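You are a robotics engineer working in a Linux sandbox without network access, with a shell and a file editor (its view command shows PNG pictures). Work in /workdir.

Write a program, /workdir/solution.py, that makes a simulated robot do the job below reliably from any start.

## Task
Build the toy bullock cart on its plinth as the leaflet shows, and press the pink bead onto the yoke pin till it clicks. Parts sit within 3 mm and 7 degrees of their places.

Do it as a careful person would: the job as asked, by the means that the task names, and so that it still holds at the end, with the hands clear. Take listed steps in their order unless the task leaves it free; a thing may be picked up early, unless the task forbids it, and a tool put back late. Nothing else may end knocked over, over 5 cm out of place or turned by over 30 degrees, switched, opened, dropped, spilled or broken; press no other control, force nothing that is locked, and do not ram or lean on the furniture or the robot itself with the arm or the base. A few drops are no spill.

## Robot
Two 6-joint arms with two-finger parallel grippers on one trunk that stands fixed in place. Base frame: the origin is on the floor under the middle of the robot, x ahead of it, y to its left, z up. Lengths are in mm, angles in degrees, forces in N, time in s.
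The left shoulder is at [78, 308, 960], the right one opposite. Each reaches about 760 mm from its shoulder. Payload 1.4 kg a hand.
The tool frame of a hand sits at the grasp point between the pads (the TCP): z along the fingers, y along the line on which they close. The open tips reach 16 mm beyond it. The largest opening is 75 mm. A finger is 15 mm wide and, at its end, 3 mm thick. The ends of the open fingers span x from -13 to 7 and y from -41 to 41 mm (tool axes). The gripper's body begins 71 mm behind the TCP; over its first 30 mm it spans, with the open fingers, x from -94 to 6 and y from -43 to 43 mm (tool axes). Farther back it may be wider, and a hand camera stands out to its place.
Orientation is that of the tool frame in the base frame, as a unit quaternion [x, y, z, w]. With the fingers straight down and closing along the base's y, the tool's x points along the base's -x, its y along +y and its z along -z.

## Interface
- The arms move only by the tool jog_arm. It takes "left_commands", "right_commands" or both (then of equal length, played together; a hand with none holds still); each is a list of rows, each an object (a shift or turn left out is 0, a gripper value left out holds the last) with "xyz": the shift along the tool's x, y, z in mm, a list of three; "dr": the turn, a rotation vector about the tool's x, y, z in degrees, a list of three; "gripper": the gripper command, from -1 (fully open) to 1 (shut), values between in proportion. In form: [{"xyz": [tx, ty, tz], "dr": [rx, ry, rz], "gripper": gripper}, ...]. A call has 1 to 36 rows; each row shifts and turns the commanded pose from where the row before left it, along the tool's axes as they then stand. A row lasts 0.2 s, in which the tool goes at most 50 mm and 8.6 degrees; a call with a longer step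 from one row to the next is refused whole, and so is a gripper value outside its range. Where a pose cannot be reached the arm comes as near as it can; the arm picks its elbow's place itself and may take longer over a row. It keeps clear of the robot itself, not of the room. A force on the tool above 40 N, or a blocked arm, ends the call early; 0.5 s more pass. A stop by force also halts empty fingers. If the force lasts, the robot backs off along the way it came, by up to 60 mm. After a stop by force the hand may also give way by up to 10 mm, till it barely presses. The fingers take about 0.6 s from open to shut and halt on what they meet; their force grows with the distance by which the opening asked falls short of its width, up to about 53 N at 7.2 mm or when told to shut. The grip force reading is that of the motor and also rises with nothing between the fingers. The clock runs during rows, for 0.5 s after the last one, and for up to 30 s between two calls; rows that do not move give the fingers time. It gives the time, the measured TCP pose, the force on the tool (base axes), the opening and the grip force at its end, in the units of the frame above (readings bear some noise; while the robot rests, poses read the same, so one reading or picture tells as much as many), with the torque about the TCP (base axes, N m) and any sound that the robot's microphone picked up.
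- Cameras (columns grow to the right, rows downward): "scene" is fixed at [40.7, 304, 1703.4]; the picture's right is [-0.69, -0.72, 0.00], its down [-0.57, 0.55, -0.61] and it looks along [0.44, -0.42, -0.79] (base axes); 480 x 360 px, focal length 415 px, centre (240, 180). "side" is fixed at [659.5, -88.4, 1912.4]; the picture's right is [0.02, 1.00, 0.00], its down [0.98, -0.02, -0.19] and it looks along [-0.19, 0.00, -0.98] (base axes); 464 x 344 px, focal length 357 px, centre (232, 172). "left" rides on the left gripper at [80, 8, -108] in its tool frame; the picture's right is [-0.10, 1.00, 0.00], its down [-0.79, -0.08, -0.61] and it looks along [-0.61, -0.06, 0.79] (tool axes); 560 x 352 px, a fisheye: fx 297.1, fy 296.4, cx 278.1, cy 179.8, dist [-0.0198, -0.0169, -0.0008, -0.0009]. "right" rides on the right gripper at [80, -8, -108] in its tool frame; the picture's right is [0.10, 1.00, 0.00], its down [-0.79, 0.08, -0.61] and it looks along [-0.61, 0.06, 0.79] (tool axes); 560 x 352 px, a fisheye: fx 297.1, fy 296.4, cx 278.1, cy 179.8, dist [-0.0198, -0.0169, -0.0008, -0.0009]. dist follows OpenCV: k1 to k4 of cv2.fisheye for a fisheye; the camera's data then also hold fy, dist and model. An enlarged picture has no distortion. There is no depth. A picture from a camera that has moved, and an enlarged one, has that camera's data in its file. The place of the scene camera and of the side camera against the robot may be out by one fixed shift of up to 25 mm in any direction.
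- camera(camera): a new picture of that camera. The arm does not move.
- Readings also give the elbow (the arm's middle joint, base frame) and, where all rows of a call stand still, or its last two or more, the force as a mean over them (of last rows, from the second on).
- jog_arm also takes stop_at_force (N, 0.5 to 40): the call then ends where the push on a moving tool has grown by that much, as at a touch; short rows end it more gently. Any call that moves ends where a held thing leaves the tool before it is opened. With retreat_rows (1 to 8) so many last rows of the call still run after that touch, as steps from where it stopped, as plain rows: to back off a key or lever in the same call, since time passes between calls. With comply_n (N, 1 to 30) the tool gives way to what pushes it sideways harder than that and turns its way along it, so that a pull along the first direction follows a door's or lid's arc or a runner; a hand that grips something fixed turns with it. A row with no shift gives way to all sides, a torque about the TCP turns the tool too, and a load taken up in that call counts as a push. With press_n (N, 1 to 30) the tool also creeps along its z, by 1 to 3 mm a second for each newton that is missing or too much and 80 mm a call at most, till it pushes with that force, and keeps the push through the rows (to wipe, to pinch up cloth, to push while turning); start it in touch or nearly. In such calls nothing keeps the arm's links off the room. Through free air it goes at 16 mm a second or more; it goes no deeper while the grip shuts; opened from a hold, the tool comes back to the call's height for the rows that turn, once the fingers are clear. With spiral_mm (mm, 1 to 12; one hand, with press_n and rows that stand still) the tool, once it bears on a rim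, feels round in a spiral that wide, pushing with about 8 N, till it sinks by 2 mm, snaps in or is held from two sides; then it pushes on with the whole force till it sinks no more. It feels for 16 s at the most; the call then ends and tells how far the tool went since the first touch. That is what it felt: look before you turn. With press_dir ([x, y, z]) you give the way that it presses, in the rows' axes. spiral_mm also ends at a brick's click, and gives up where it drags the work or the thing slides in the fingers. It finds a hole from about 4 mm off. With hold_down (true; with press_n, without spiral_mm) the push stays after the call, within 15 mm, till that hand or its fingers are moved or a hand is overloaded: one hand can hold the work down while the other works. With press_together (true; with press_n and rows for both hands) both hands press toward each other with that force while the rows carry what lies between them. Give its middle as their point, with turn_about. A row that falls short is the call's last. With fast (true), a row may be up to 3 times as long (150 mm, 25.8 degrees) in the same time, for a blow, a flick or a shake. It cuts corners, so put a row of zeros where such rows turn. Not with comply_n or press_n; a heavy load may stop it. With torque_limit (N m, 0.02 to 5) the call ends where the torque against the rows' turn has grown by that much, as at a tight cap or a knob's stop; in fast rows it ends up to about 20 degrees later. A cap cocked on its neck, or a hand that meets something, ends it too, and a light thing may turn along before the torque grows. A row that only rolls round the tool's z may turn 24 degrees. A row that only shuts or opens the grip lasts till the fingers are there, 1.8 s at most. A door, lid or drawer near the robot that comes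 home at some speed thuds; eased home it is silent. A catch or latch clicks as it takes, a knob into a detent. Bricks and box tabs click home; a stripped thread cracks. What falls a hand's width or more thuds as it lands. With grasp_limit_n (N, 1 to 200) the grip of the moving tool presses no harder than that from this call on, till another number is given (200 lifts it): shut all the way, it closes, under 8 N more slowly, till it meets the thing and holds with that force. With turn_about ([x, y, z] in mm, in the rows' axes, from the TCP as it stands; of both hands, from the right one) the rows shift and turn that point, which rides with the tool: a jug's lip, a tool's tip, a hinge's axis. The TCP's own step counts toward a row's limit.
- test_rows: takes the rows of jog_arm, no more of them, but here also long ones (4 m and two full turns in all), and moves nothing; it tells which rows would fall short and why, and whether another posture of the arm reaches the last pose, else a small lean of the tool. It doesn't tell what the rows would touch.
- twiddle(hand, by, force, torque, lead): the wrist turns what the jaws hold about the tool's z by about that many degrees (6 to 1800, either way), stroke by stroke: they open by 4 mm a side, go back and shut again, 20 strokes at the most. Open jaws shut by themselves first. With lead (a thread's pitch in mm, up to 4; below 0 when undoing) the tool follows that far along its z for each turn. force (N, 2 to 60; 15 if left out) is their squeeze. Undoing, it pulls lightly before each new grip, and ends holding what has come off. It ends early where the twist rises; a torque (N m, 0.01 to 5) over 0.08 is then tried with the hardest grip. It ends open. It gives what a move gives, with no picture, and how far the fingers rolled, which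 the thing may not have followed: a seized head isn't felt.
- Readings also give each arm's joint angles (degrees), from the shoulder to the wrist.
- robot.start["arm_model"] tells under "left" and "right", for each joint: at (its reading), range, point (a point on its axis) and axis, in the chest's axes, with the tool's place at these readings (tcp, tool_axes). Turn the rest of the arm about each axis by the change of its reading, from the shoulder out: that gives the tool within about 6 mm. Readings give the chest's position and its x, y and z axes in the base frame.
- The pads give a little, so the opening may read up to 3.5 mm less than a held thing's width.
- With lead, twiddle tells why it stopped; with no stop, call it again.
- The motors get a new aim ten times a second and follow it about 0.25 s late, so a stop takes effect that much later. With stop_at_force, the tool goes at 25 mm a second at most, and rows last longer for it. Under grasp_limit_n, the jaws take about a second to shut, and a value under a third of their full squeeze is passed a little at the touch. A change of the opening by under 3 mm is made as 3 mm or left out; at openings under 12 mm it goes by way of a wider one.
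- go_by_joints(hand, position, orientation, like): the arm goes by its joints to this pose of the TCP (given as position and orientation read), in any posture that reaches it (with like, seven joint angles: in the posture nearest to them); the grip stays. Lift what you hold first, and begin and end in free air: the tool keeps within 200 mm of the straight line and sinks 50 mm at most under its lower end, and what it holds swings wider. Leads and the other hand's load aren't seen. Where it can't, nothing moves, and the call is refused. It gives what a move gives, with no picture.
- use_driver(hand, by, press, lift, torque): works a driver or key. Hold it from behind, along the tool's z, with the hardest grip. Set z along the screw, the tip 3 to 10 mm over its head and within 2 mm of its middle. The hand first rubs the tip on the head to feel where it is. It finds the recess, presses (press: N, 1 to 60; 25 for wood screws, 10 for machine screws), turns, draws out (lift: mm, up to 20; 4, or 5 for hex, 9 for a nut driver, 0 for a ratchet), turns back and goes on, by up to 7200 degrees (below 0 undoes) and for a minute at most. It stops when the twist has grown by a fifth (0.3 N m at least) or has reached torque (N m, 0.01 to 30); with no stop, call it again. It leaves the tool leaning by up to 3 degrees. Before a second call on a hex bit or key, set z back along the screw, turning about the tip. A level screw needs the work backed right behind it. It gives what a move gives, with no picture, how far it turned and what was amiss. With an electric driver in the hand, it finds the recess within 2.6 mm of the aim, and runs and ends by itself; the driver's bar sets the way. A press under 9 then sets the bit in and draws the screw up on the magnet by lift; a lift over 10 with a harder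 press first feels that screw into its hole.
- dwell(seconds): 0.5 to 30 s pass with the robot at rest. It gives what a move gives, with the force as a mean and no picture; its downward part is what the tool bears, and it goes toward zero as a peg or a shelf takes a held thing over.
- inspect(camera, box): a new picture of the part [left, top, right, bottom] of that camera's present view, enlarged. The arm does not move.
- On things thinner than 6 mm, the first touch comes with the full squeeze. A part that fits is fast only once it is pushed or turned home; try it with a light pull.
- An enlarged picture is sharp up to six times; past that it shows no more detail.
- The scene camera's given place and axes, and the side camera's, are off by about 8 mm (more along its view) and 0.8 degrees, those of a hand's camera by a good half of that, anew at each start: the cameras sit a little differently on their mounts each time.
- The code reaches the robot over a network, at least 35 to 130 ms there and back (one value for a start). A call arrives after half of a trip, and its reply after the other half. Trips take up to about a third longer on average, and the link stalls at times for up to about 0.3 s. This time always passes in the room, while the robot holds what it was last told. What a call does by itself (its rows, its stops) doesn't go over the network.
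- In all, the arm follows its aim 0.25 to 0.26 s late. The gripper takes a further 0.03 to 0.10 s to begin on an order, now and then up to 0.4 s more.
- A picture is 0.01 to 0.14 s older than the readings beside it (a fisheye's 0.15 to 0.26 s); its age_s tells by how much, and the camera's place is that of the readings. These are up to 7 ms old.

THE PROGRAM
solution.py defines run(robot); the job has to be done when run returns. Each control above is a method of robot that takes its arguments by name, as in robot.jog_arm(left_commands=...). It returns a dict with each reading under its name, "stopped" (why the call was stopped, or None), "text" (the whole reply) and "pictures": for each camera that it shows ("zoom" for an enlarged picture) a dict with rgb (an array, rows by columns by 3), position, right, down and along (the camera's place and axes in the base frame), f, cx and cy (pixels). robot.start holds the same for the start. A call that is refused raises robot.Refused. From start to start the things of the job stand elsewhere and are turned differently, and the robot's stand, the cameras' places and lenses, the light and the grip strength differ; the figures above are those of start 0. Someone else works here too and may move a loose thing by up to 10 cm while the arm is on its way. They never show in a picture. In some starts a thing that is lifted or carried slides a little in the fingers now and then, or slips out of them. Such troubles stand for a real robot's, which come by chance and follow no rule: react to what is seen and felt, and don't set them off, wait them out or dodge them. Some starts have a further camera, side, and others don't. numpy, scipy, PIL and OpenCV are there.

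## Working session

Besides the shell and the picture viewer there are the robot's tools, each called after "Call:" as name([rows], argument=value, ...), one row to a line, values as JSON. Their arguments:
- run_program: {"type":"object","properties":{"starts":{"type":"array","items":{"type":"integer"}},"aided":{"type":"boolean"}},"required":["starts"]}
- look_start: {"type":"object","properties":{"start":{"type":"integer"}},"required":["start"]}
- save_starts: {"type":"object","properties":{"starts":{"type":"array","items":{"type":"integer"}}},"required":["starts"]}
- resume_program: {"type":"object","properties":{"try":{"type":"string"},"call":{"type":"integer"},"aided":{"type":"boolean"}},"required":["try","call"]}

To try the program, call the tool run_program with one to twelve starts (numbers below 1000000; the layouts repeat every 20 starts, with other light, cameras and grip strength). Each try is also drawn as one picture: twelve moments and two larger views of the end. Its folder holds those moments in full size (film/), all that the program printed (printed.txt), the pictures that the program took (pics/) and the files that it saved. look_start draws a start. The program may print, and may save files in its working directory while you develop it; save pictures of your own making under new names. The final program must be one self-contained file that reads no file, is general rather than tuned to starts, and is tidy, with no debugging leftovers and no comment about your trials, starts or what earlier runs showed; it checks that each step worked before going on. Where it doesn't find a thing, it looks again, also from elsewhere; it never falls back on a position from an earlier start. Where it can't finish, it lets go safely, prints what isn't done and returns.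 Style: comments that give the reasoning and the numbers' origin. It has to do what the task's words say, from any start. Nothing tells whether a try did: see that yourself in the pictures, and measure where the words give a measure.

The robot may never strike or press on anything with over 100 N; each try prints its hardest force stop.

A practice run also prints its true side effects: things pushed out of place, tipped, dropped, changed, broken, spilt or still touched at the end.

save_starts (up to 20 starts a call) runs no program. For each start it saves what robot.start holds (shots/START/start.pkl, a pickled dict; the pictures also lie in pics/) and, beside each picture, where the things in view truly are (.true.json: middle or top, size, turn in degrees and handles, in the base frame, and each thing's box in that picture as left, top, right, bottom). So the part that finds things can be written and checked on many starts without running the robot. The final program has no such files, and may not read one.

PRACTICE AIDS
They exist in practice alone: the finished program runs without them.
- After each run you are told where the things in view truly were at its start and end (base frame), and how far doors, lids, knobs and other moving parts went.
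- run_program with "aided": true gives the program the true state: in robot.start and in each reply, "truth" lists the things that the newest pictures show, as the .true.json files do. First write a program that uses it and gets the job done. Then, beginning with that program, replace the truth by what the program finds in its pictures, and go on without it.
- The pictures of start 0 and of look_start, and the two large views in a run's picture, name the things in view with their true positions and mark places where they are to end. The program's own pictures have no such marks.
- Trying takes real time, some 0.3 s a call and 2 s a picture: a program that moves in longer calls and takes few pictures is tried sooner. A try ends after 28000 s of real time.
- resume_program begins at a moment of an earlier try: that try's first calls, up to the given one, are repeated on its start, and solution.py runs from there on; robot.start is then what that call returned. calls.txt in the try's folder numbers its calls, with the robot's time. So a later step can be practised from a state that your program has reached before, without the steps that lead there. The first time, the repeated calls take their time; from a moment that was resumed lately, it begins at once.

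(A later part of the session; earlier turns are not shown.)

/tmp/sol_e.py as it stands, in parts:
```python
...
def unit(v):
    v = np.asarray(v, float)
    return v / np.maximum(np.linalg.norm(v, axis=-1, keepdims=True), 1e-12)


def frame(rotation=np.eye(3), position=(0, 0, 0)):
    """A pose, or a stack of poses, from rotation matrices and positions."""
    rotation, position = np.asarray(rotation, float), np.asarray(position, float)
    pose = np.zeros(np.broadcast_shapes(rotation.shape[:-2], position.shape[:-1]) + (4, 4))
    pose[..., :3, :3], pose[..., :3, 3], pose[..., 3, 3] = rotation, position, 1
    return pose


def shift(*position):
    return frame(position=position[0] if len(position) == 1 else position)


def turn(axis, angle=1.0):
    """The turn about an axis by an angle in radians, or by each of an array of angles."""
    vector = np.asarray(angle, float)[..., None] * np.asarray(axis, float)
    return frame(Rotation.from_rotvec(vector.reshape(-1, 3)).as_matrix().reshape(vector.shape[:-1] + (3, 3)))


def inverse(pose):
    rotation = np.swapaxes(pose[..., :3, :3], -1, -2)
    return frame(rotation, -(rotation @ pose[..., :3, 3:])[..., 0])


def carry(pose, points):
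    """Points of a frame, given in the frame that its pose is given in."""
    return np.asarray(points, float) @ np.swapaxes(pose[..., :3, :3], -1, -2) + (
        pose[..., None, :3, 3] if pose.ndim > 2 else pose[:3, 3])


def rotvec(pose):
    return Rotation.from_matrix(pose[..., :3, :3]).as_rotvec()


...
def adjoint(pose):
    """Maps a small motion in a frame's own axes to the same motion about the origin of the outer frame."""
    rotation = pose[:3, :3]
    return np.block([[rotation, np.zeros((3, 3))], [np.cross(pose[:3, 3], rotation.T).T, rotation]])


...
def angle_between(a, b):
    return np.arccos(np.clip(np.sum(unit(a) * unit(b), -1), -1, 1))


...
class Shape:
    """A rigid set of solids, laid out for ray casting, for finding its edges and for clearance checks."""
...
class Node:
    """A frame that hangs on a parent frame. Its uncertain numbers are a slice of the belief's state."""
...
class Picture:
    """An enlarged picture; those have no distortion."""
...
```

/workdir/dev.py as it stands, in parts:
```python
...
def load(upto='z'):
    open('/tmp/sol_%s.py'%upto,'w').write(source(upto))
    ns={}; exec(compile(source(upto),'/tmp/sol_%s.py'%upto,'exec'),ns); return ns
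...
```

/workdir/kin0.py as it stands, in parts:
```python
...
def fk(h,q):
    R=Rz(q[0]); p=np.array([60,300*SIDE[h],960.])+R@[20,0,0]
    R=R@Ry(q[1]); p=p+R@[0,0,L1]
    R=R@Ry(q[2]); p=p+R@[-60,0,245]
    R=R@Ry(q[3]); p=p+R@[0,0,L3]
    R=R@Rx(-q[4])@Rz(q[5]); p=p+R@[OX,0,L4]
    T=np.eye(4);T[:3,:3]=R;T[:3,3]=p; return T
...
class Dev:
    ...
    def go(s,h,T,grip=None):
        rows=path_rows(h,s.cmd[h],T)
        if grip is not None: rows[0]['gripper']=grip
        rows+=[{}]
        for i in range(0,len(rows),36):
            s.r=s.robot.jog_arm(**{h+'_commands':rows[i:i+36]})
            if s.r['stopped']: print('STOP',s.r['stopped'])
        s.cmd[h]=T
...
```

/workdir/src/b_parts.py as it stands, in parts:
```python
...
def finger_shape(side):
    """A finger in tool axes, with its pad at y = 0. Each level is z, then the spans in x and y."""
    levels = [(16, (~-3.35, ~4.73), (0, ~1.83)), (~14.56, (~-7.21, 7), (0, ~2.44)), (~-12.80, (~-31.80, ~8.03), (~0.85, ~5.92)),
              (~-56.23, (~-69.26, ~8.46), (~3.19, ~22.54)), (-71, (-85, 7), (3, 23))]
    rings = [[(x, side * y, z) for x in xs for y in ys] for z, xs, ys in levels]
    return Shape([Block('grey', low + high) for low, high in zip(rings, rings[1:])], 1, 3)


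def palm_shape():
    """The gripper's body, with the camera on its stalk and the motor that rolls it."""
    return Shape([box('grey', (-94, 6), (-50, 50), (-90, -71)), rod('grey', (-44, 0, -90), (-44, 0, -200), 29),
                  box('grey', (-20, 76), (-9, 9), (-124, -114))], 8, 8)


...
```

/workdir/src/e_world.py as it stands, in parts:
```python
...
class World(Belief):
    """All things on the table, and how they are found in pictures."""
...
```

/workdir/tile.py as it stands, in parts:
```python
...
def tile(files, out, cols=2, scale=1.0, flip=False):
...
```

```bash
cd /workdir && export OMP_NUM_THREADS=1 OPENBLAS_NUM_THREADS=1; python3 t_survey.py scene 14 | grep plinth; python3 t_survey.py scene 11 | grep bull;  python3 t_survey.py scene 15 | grep linch;  python3 t_survey.py scene 3 7 10 11 > /dev/null; python3 -c "
import cv2; i=cv2.imread('v/out.png'); cv2.imwrite('v/out.png',cv2.resize(i[:,:1440],None,fx=.9,fy=.9,interpolation=cv2.INTER_AREA))"
```

```text
14 5.0 9.9  missing:  | plinth off 9 tilt 0/0 yaw -180 | linchpin off 9 tilt 64/2 yaw -34 table 344.0 ((-516.0), (665.0))
   plinth       72390 0.70   50962 [547.   7. 777.]
   plinth       72127 0.62   42660 [554.  -0. 777.]
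   plinth       71804 0.70   50929 [547.   6. 777.]
   plinth       71481 0.70   50607 [547.   7. 777.]
   plinth       69256 0.81   48664 [546.   6. 777.]
   plinth       67427 0.79   45827 [545.   5. 777.]
11 5.0 9.5  missing:  | linchpin off 16 tilt 68/3 yaw -156 | bullock off 46 tilt 86/0 yaw 19 table 276.0 ((-640.0), (546.0))
   bullock       8820 0.72    6434 [ 602. -491.  769.]
   bullock       8811 0.71    6632 [ 602. -491.  769.]
   bullock       8593 0.71    7373 [ 601. -491.  768.]
   bullock       8591 0.75    6387 [ 611. -461.  798.]
   bullock       8513 0.75    6338 [ 611. -461.  798.]
   bullock       8505 0.72    7305 [ 597. -493.  765.]
   bullock       4761 0.79    3456 [ 468. -515.  797.]
   bullock       4679 0.79    3452 [ 468. -516.  796.]
   bullock       4176 0.78    2904 [ 468. -513.  798.]
   bullock       4010 0.54    1842 [ 484. -488.  795.]
15 4.4 9.8  missing:  | linchpin off 351 tilt 70/2 yaw -75 | linchpin off 16 tilt 70/90 yaw 92 table 319.0 ((-460.0), (722.0))
   linchpin       641 0.74     450 [468. 556. 747.]
   linchpin       610 0.71     305 [469. 560. 746.]
   linchpin       577 0.58     295 [469. 561. 746.]
   linchpin       428 0.65     214 [ 551. -158.  763.]
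   linchpin       406 0.64     119 [ 550. -155.  763.]
   linchpin       402 0.60     212 [ 539. -125.  762.]
   linchpin       398 0.52     191 [ 550. -120.  762.]
   linchpin       395 0.74     201 [ 544. -124.  763.]
   linchpin       394 0.68     127 [ 551. -117.  762.]
```

View /workdir/v/out.png

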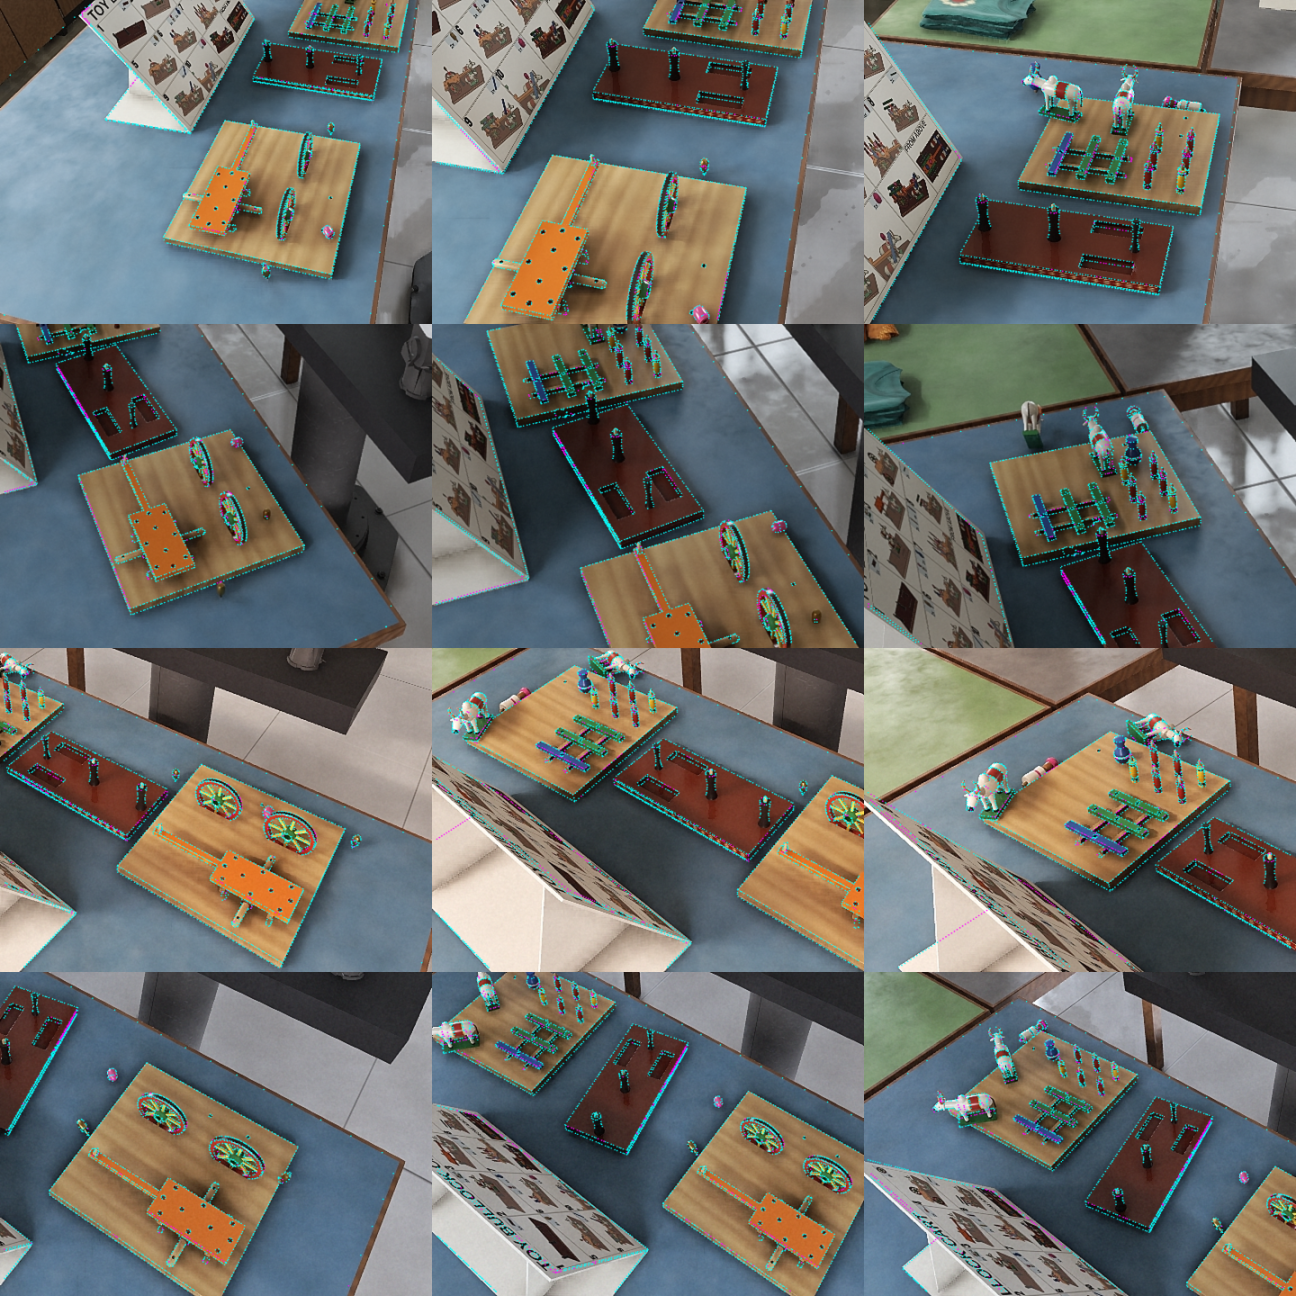

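```bash
cd /workdir
python3 - <<'E'
import pickle,numpy as np
d=pickle.load(open('/workdir/shots/0/start.pkl','rb'))
print([k for k in d]); print({k:(v if k!='rgb' else v.shape) for k,v in d['pictures']['left'].items()}); print(d['arm_model']['left'])
z=pickle.load(open('/workdir/runs/015_start0/s00.pkl','rb')); print({k:(v if k!='rgb' else v.shape) for k,v in z['pic'].items()}); print(z['read'])
E
cat runs/015_start0/printed.txt | head -40; tail -3 runs/015_start0/calls.txt | cut -c1-400
```

```text
['stopped', 'text', 't', 'left_position', 'left_orientation', 'left_ft_force', 'left_moment', 'left_grip_width', 'left_finger_force', 'left_joint angles', 'left_elbow', 'right_position', 'right_orientation', 'right_ft_force', 'right_moment', 'right_grip_width', 'right_finger_force', 'right_joint angles', 'right_elbow', 'chest position', 'chest axes', 'pictures', 'arm_model']
{'position': array([ 207.2,  433.2, 1105.5]), 'right': array([9.090e-02, 9.958e-01, 8.000e-04]), 'down': array([ 0.7959, -0.0732,  0.6011]), 'along': array([ 0.5986, -0.054 , -0.7992]), 'f': 297.1, 'cx': 278.1, 'cy': 179.8, 'fy': 296.4, 'dist': array([-0.0198, -0.0169, -0.0008, -0.0009]), 'model': 'fisheye', 'age_s': 0.17, 'rgb': (352, 560, 3)}
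{'at': [-24.91, 6.29, 0.0, 94.33, 80.04, 90.4, -24.42], 'range': [[-148.0, 173.0], [-88.0, 118.0], [0.0, 0.0], [2.0, 175.0], [-88.0, 88.0], [2.0, 178.0], [-118.0, 118.0]], 'point': [[60.0, 300.0, -40.9], [78.2, 308.4, 0.0], [78.2, 308.4, 0.0], [104.4, 320.6, 262.4], [332.8, 426.6, 276.2], [367.8, 442.9, 201.8], [331.5, 426.4, 166.9]], 'axis': [[0.0, 0.0, -1.0], [-0.4212, 0.907, 0.0], [0.0, 0.0, 0.0], [-0.4212, 0.907, 0.0], [-0.4212, 0.907, 0.0], [0.9069, 0.4211, -0.0116], [0.0134, -0.0014, 0.9999]], 'slides': [False, False, False, False, False, False, False], 'tcp': [285.8, 426.2, 36.5], 'tool_axes': [[-0.9999, -0.0085, 0.0134], [-0.0085, 1.0, 0.0015], [-0.0134, 0.0014, -0.9999]]}
{'position': array([369.8,  87. , 949.9]), 'right': array([0.5852, 0.8102, 0.0353]), 'down': array([ 0.3581, -0.2972,  0.8851]), 'along': array([ 0.7276, -0.5053, -0.464 ]), 'f': 522.9, 'cx': 274.9, 'cy': 384.6, 'age_s': 0.191, 'rgb': (560, 560, 3)}
{'stopped': None, 't': 7.0, 'left_position': [466.8, 19.8, 885.4], 'left_orientation': [0.258, 0.942, -0.06, 0.205], 'left_ft_force': [-4.2, 2.9, -0.1], 'left_mean force': [-4.41, 3.19, 0.01], 'left_moment': [-0.01, 0.04, -0.08], 'left_grip_width': 74.9, 'left_finger_force': 0.1, 'left_joint angles': [34.7, 38.7, 0.0, 75.2, 41.5, 91.4, 3.8], 'left_elbow': [212.0, 195.0, 1166.1], 'right_position': [228.9, -490.4, 1019.8], 'right_orientation': [0.006, 1.0, -0.005, 0.0], 'right_ft_force': [0.2, 0.5, -0.6], 'right_mean force': [-0.29, -0.19, 0.39], 'right_moment': [-0.02, -0.02, -0.03], 'right_grip_width': 74.9, 'right_finger_force': 0.0, 'right_joint angles': [-41.6, 3.2, 0.0, 92.3, 84.1, 90.5, -40.9], 'right_elbow': [85.8, -323.2, 1224.0], "left joints allow a turn about the tool's z of": [120.0, -110.0], 'chest position': [-0.1, 0.0, 960.0], 'chest axes':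 [[1.0, 0.0, 0.0], [0.0, 1.0, 0.0], [0.0, 0.0, 1.0]]}
t: 133.5
left_position: [468.5, 18.4, 863.9]
left_orientation: [0.242, 0.948, -0.058, 0.196]
left_ft_force: [-4.1, 2.9, -1.2]
left_mean force: [-4.27, 2.35, -1.05]
left_moment: [-0.04, -0.01, 0.01]
left_grip_width: 74.9
left_finger_force: 0.1
left_joint angles: [34.6, 41.3, 0.0, 75.5, 39.6, 91.6, 5.7]
left_elbow: [220.0, 190.0, 1157.9]
right_position: [228.9, -490.4, 1019.7]
right_orientation: [0.006, 1.0, -0.005, 0.0]
right_ft_force: [-0.5, 0.2, 0.1]
right_mean force: [-0.11, -0.19, -0.03]
right_moment: [0.03, 0.03, -0.02]
right_grip_width: 74.9
right_finger_force: 0.1
right_joint angles: [-41.6, 3.2, 0.0, 92.3, 84.1, 90.5, -40.9]
right_elbow: [85.8, -323.2, 1224.0]
left joints allow a turn about the tool's z of: [120.0, -110.0]
chest position: [-0.1, 0.0, 960.0]
chest axes: [[1.0, 0.0, 0.0], [0.0, 1.0, 0.0], [0.0, 0.0, 1.0]]
180 132.1 s inspect
181 133.5 s jog_arm
182 133.5 s inspect
```

```bash
cd /workdir && cat > src/f_arm.py <<'E'


# ---------------------------------------------------------------- the arms
# Joints: heading, shoulder, elbow, wrist pitch, wrist yaw, roll. The lengths are those of the robot's arm model.

UPPER_ARM, FOREARM, WRIST, TOOL = (0, 0, 264), (-60, 0, 245), (0, 0, 74), (44, 0, 166.3)
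JOINT_AXES, LINKS = (Z, Y, Y, Y, -X, Z), ((20, 0, 0), UPPER_ARM, FOREARM, WRIST, (0, 0, 0), TOOL)
# The stops, less a margin. With the elbow straighter than this the hand sways for seconds, unseen by the readings.
LOWEST, HIGHEST = np.array([-120, -60, 36, -85, -80, -115]) * DEG, np.array([120, 110, 165, 85, 80, 115]) * DEG
# Friction holds a joint till its command is this far below its reading, or by BAND more above that.
SLACK, BAND = np.array([-0.25, -2.0, -0.6, -0.5, -0.55, -0.5]) * DEG, np.array([0.5, 3.2, 1.2, 1.0, 1.1, 1.0]) * DEG
OPEN = 75


def link_poses(side, joints):
    """The frames at the shoulder, elbow, wrist pitch, wrist centre (twice) and TCP."""
    pose, poses = shift(60, 300 * side, 960), []
    for axis, link, angle in zip(JOINT_AXES, LINKS, np.moveaxis(joints, -1, 0)):
        pose = pose @ turn(axis, angle) @ shift(link)
        poses.append(pose)
    return poses


def joints_for(side, poses):
    """The joint angles that give these TCP poses, with the elbow up; NaN beyond the arm's reach."""
    x, y, z = np.moveaxis(poses[..., :3, :3], (-1, -2), (0, 1))
    wrist = TOOL[0] * -x + TOOL[2] * -z + np.moveaxis(poses[..., :3, 3] - (60, 300 * side, 960), -1, 0)
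    heading = np.arctan2(wrist[1], wrist[0])
    cos, sin = np.cos(heading), np.sin(heading)
    pitch = np.arctan2(cos * z[0] + sin * z[1], z[2]) % (2 * np.pi)
    yaw = np.arcsin(np.clip(cos * z[1] - sin * z[0], -1, 1))
    roll = np.arctan2(cos * x[1] - sin * x[0], cos * y[1] - sin * y[0])
    out = np.hypot(wrist[0], wrist[1]) - LINKS[0][0] - WRIST[2] * np.sin(pitch)
    up, upper, fore = wrist[2] - WRIST[2] * np.cos(pitch), UPPER_ARM[2], np.linalg.norm(FOREARM)
    bend = (out ** 2 + up ** 2 - upper ** 2 - fore ** 2) / (2 * upper * fore)
    bend = np.arccos(np.where(abs(bend) < 1, bend, np.nan))
    shoulder = np.arctan2(out, up) - np.arctan2(fore * np.sin(bend), upper + fore * np.cos(bend))
    elbow = bend - np.arctan2(FOREARM[0], FOREARM[2])
    return np.stack([heading, shoulder, elbow, pitch - shoulder - elbow, yaw, roll], -1)


def strain(joints):
    """The cost of a posture: 0 well within the joints' ranges, rising toward their ends, infinite beyond."""
    room = np.minimum(joints - LOWEST, HIGHEST - joints) / DEG
    cost = np.sum(np.clip(1 - room / (10, 10, 22, 12, 20, 14), 0, 1) ** 2, -1)
    return np.where(np.all(room > 0, -1), 4 * cost, np.inf)


def camera_pose(data):
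    axes = np.c_[data['right'], data['down'], data['along']]
    return frame(Rotation.from_matrix(axes).as_matrix(), data['position'])


class Camera(Node):
    """A camera; its given place is off by a little that stays the same throughout."""

    def __init__(self, world, robot, name, hand=None):
        super().__init__(world, name)
        self.robot, self.hand, self.lens = robot, hand, robot.start['pictures'][name]
        self.mount = camera_pose(self.lens) if hand is None else inverse(hand.reading) @ camera_pose(self.lens)
        self.put(hand, self.mount, *((0.8, 16) if hand is None else (0.5, 3.5)))

    def zoom(self, points):
        """An enlarged picture that holds these points, as far as they are in view."""
        lens, size = self.lens, np.array(self.lens['rgb'].shape[1::-1])
        seen = carry(inverse(self.pose()), points)
        off_axis = np.minimum(angle_between(seen, Z), 80 * DEG)[:, None]
        pixels = (lens['cx'], lens['cy']) + lens['f'] * unit(seen[:, :2]) * (off_axis if 'dist' in lens else np.tan(off_axis))
        low, high = np.clip(pixels.min(0), 0, size), np.clip(pixels.max(0), 0, size)
        half = np.maximum((high - low) / 2, size / 12)          # it is sharp up to six times
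        middle = np.clip((low + high) / 2, half, size - half)
        data = self.robot.inspect(camera=self.name, box=[int(v) for v in (*middle - half, *middle + half)])['pictures']['zoom']
        if self.hand is not None:
            self.hand.read(camera_pose(data) @ inverse(self.mount))       # finer than the rounded readings
        return Picture(data, self)


class Hand(Node):
    """An arm. Its node is the true tool frame: the reading, turned and shifted about the TCP (in base axes) by an
    error of which one part lasts and one part wanders as the arm moves."""

    LASTING, WANDERING = np.repeat([3.5 * DEG, 6], 3), np.repeat([1.1 * DEG, 3.5], 3)
    SETTLE = 2      # rows of rest after a move; before that the hand still swings and pictures lag

    def __init__(self, world, robot, name):
        super().__init__(world, name, size=12)
        self.robot, self.side, self.held = robot, 1 if name == 'left' else -1, None
        self.errors, self.reading = np.zeros(12), None
        world.spread[self.slots, self.slots] = np.diag(np.r_[self.LASTING, self.WANDERING] ** 2)
        self.fingers = [Node(world, 'finger', finger_shape(side), 0) for side in (1, -1)]
        palm = Node(world, 'palm', palm_shape(), 0)
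        self.limbs = [Node(world, 'limb', Shape([rod('unknown', -np.array(link), (0, 0, 0), 50)], 30, 30), 0) for link in LINKS[1:4]]
        for node in self.fingers + [palm]:
            node.parent = self
        self.body = self.fingers + [palm] + self.limbs
        world.scenery += self.body
        self.take_in(robot.start)
        self.camera = Camera(world, robot, name, self)
        self.aim, self.slack = self.joints.copy(), SLACK.copy()

    def motion(self):
        motion = np.zeros((6, len(self.belief.spread)))
        motion[:, self.slots] = np.tile(adjoint(shift(self.local[:3, 3])), 2)
        return motion

    def correct(self, step):
        self.errors = self.errors + step
        self.local = self.true_pose(self.reading)

    def true_pose(self, reading, sign=1):
        """The true pose at a reading, or with sign -1 the reading at a true pose."""
        error = sign * (self.errors[:6] + self.errors[6:])
        return frame(turn(error[:3])[:3, :3] @ reading[..., :3, :3], reading[..., :3, 3] + error[3:])

    def joints_for(self, poses):
        return joints_for(self.side, self.true_pose(poses, -1))

    def read(self, reading):
        """Takes a new reading of the pose. The wandering error is renewed over some 200 mm of travel."""
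        if self.reading is not None:
            step = inverse(self.reading) @ reading
            keep = np.exp(-(np.linalg.norm(step[:3, 3]) + 200 * np.linalg.norm(rotvec(step))) / 200)
            slots, spread = slice(self.slots.start + 6, self.slots.stop), self.belief.spread
            spread[slots] *= keep
            spread[:, slots] *= keep
            spread[slots, slots] += np.diag(self.WANDERING ** 2 * (1 - keep ** 2))
            self.errors = self.errors * np.repeat([1, keep], 6)
        self.reading, self.local = reading, self.true_pose(reading)

    def take_in(self, reply):
        self.read(frame(Rotation.from_quat(reply[self.name + '_orientation']).as_matrix(), reply[self.name + '_position']))
        heading, shoulder, _, elbow, pitch, yaw, roll = np.array(reply[self.name + '_joint angles']) * DEG
        rounded = np.array([-self.side * heading, shoulder, elbow, pitch, self.side * (yaw - 90 * DEG), -self.side * roll])
        fine = joints_for(self.side, self.reading)
        self.joints = fine if np.all(abs(fine - rounded) < 0.5 * DEG) else rounded
        self.width, self.force = reply[self.name + '_grip_width'], np.array(reply[self.name + '_ft_force'])
        for finger, side in zip(self.fingers, (1, -1)):
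            finger.local = shift(0, side * self.width / 2, 0)
        for limb, pose in zip(self.limbs, link_poses(self.side, self.joints)[1:]):
            limb.local = pose

    def rows(self, aims, pace=1.0):
        """Rows that take the command through these postures, straight in the joints."""
        rows, last = [], self.aim
        for aim in aims:
            for count in itertools.count(1):
                poses = link_poses(self.side, np.linspace(last, aim, count + 1))[-1]
                moves = inverse(poses[:-1]) @ poses[1:]
                shifts, turns = moves[:, :3, 3], rotvec(moves) / DEG
                if max(np.linalg.norm(shifts, axis=1).max() / 48, np.linalg.norm(turns, axis=1).max() / 8.4) < pace:
                    break
            rows += [{'xyz': xyz, 'dr': dr} for xyz, dr in zip(shifts.tolist(), turns.tolist())]
            last = aim
        return rows

    def send(self, rows, **options):
        """Plays rows; tells why they were stopped, if they were."""
        for first in range(0, len(rows), 36):
            self.reply = self.robot.jog_arm(**{self.name + '_commands': rows[first:first + 36]}, **options)
            self.take_in(self.reply)
            if self.reply['stopped']:
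                self.aim = self.joints + self.slack + BAND / 2
                return self.reply['stopped']

    def follow(self, path, pace=1.0, opening=None, free=True):
        """Goes through these postures. Each joint's command leads by what friction takes in its direction;
        that lead is taken up before each stretch, so that the joints start together."""
        aims, aim, last, ways = [], self.aim, self.joints, np.zeros(6)
        for joints in path:
            moves = abs(joints - last) > 0.03 * DEG
            ways = np.where(moves, np.sign(joints - last), ways)
            lead = np.where(moves, self.slack + BAND * (ways > 0), np.clip(aim - last, self.slack, self.slack + BAND))
            if pace < 1 and np.any(abs(last + lead - aim) > 0.3 * DEG):
                aims.append(last + lead)
            aim, last = joints + lead, joints
            aims.append(aim)
        rows = self.rows(aims, pace) + [{} for _ in range(self.SETTLE)]
        if opening is not None:
            rows[0]['gripper'] = 1 - 2 * opening / OPEN
        self.aim = aim
        stopped = self.send(rows)
        if free and not stopped:
            seen = np.where(ways != 0, aim - self.joints - BAND * (ways > 0), self.slack)
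            self.slack = np.clip(seen, SLACK - BAND / 2, SLACK + BAND / 2)
        return stopped

    def slide(self, *poses, pace=0.6, **options):
        """Goes to true poses in straight lines. Tells why it didn't get there, if it didn't."""
        path, last = [], self.pose()
        for pose in poses:
            count = int(np.linalg.norm(pose[:3, 3] - last[:3, 3]) / 30) + 1
            shares = np.arange(1, count + 1) / count
            path += list(self.joints_for(shift(np.outer(shares, pose[:3, 3] - last[:3, 3])) @ last
                                         @ turn(rotvec(inverse(last) @ pose), shares)))
            last = pose
        # Planning keeps a margin that may be used up here.
        if not np.all((np.array(path) > LOWEST - (3, 3, 8, 3, 6, 3) * np.array(DEG)) & (np.array(path) < HIGHEST + 3 * DEG)):
            return 'out of reach'
        return self.follow(path, pace, **options)

    def grip(self, opening):
        self.send([{'gripper': 1 - 2 * opening / OPEN}, {}])
E
cat > /tmp/k1.py <<'E'
import sys,time; sys.path.insert(0,'/workdir')
from dev import *
globals().update(load('f'))
q=LOWEST+(HIGHEST-LOWEST)*np.random.rand(5000,6); q[:,1]=np.random.rand(5000)
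T=link_poses(1,q)[-1]; t=time.time(); q2=joints_for(1,T); print(time.time()-t, np.mean(abs(q-q2).max(1)<1e-6))
import kin0; print(abs(kin0.fk('left',q[0])-T[0]).max())
E
python3 /tmp/k1.py
```

```text
0.0013275146484375 0.9836
1.1368683772161603e-13
```

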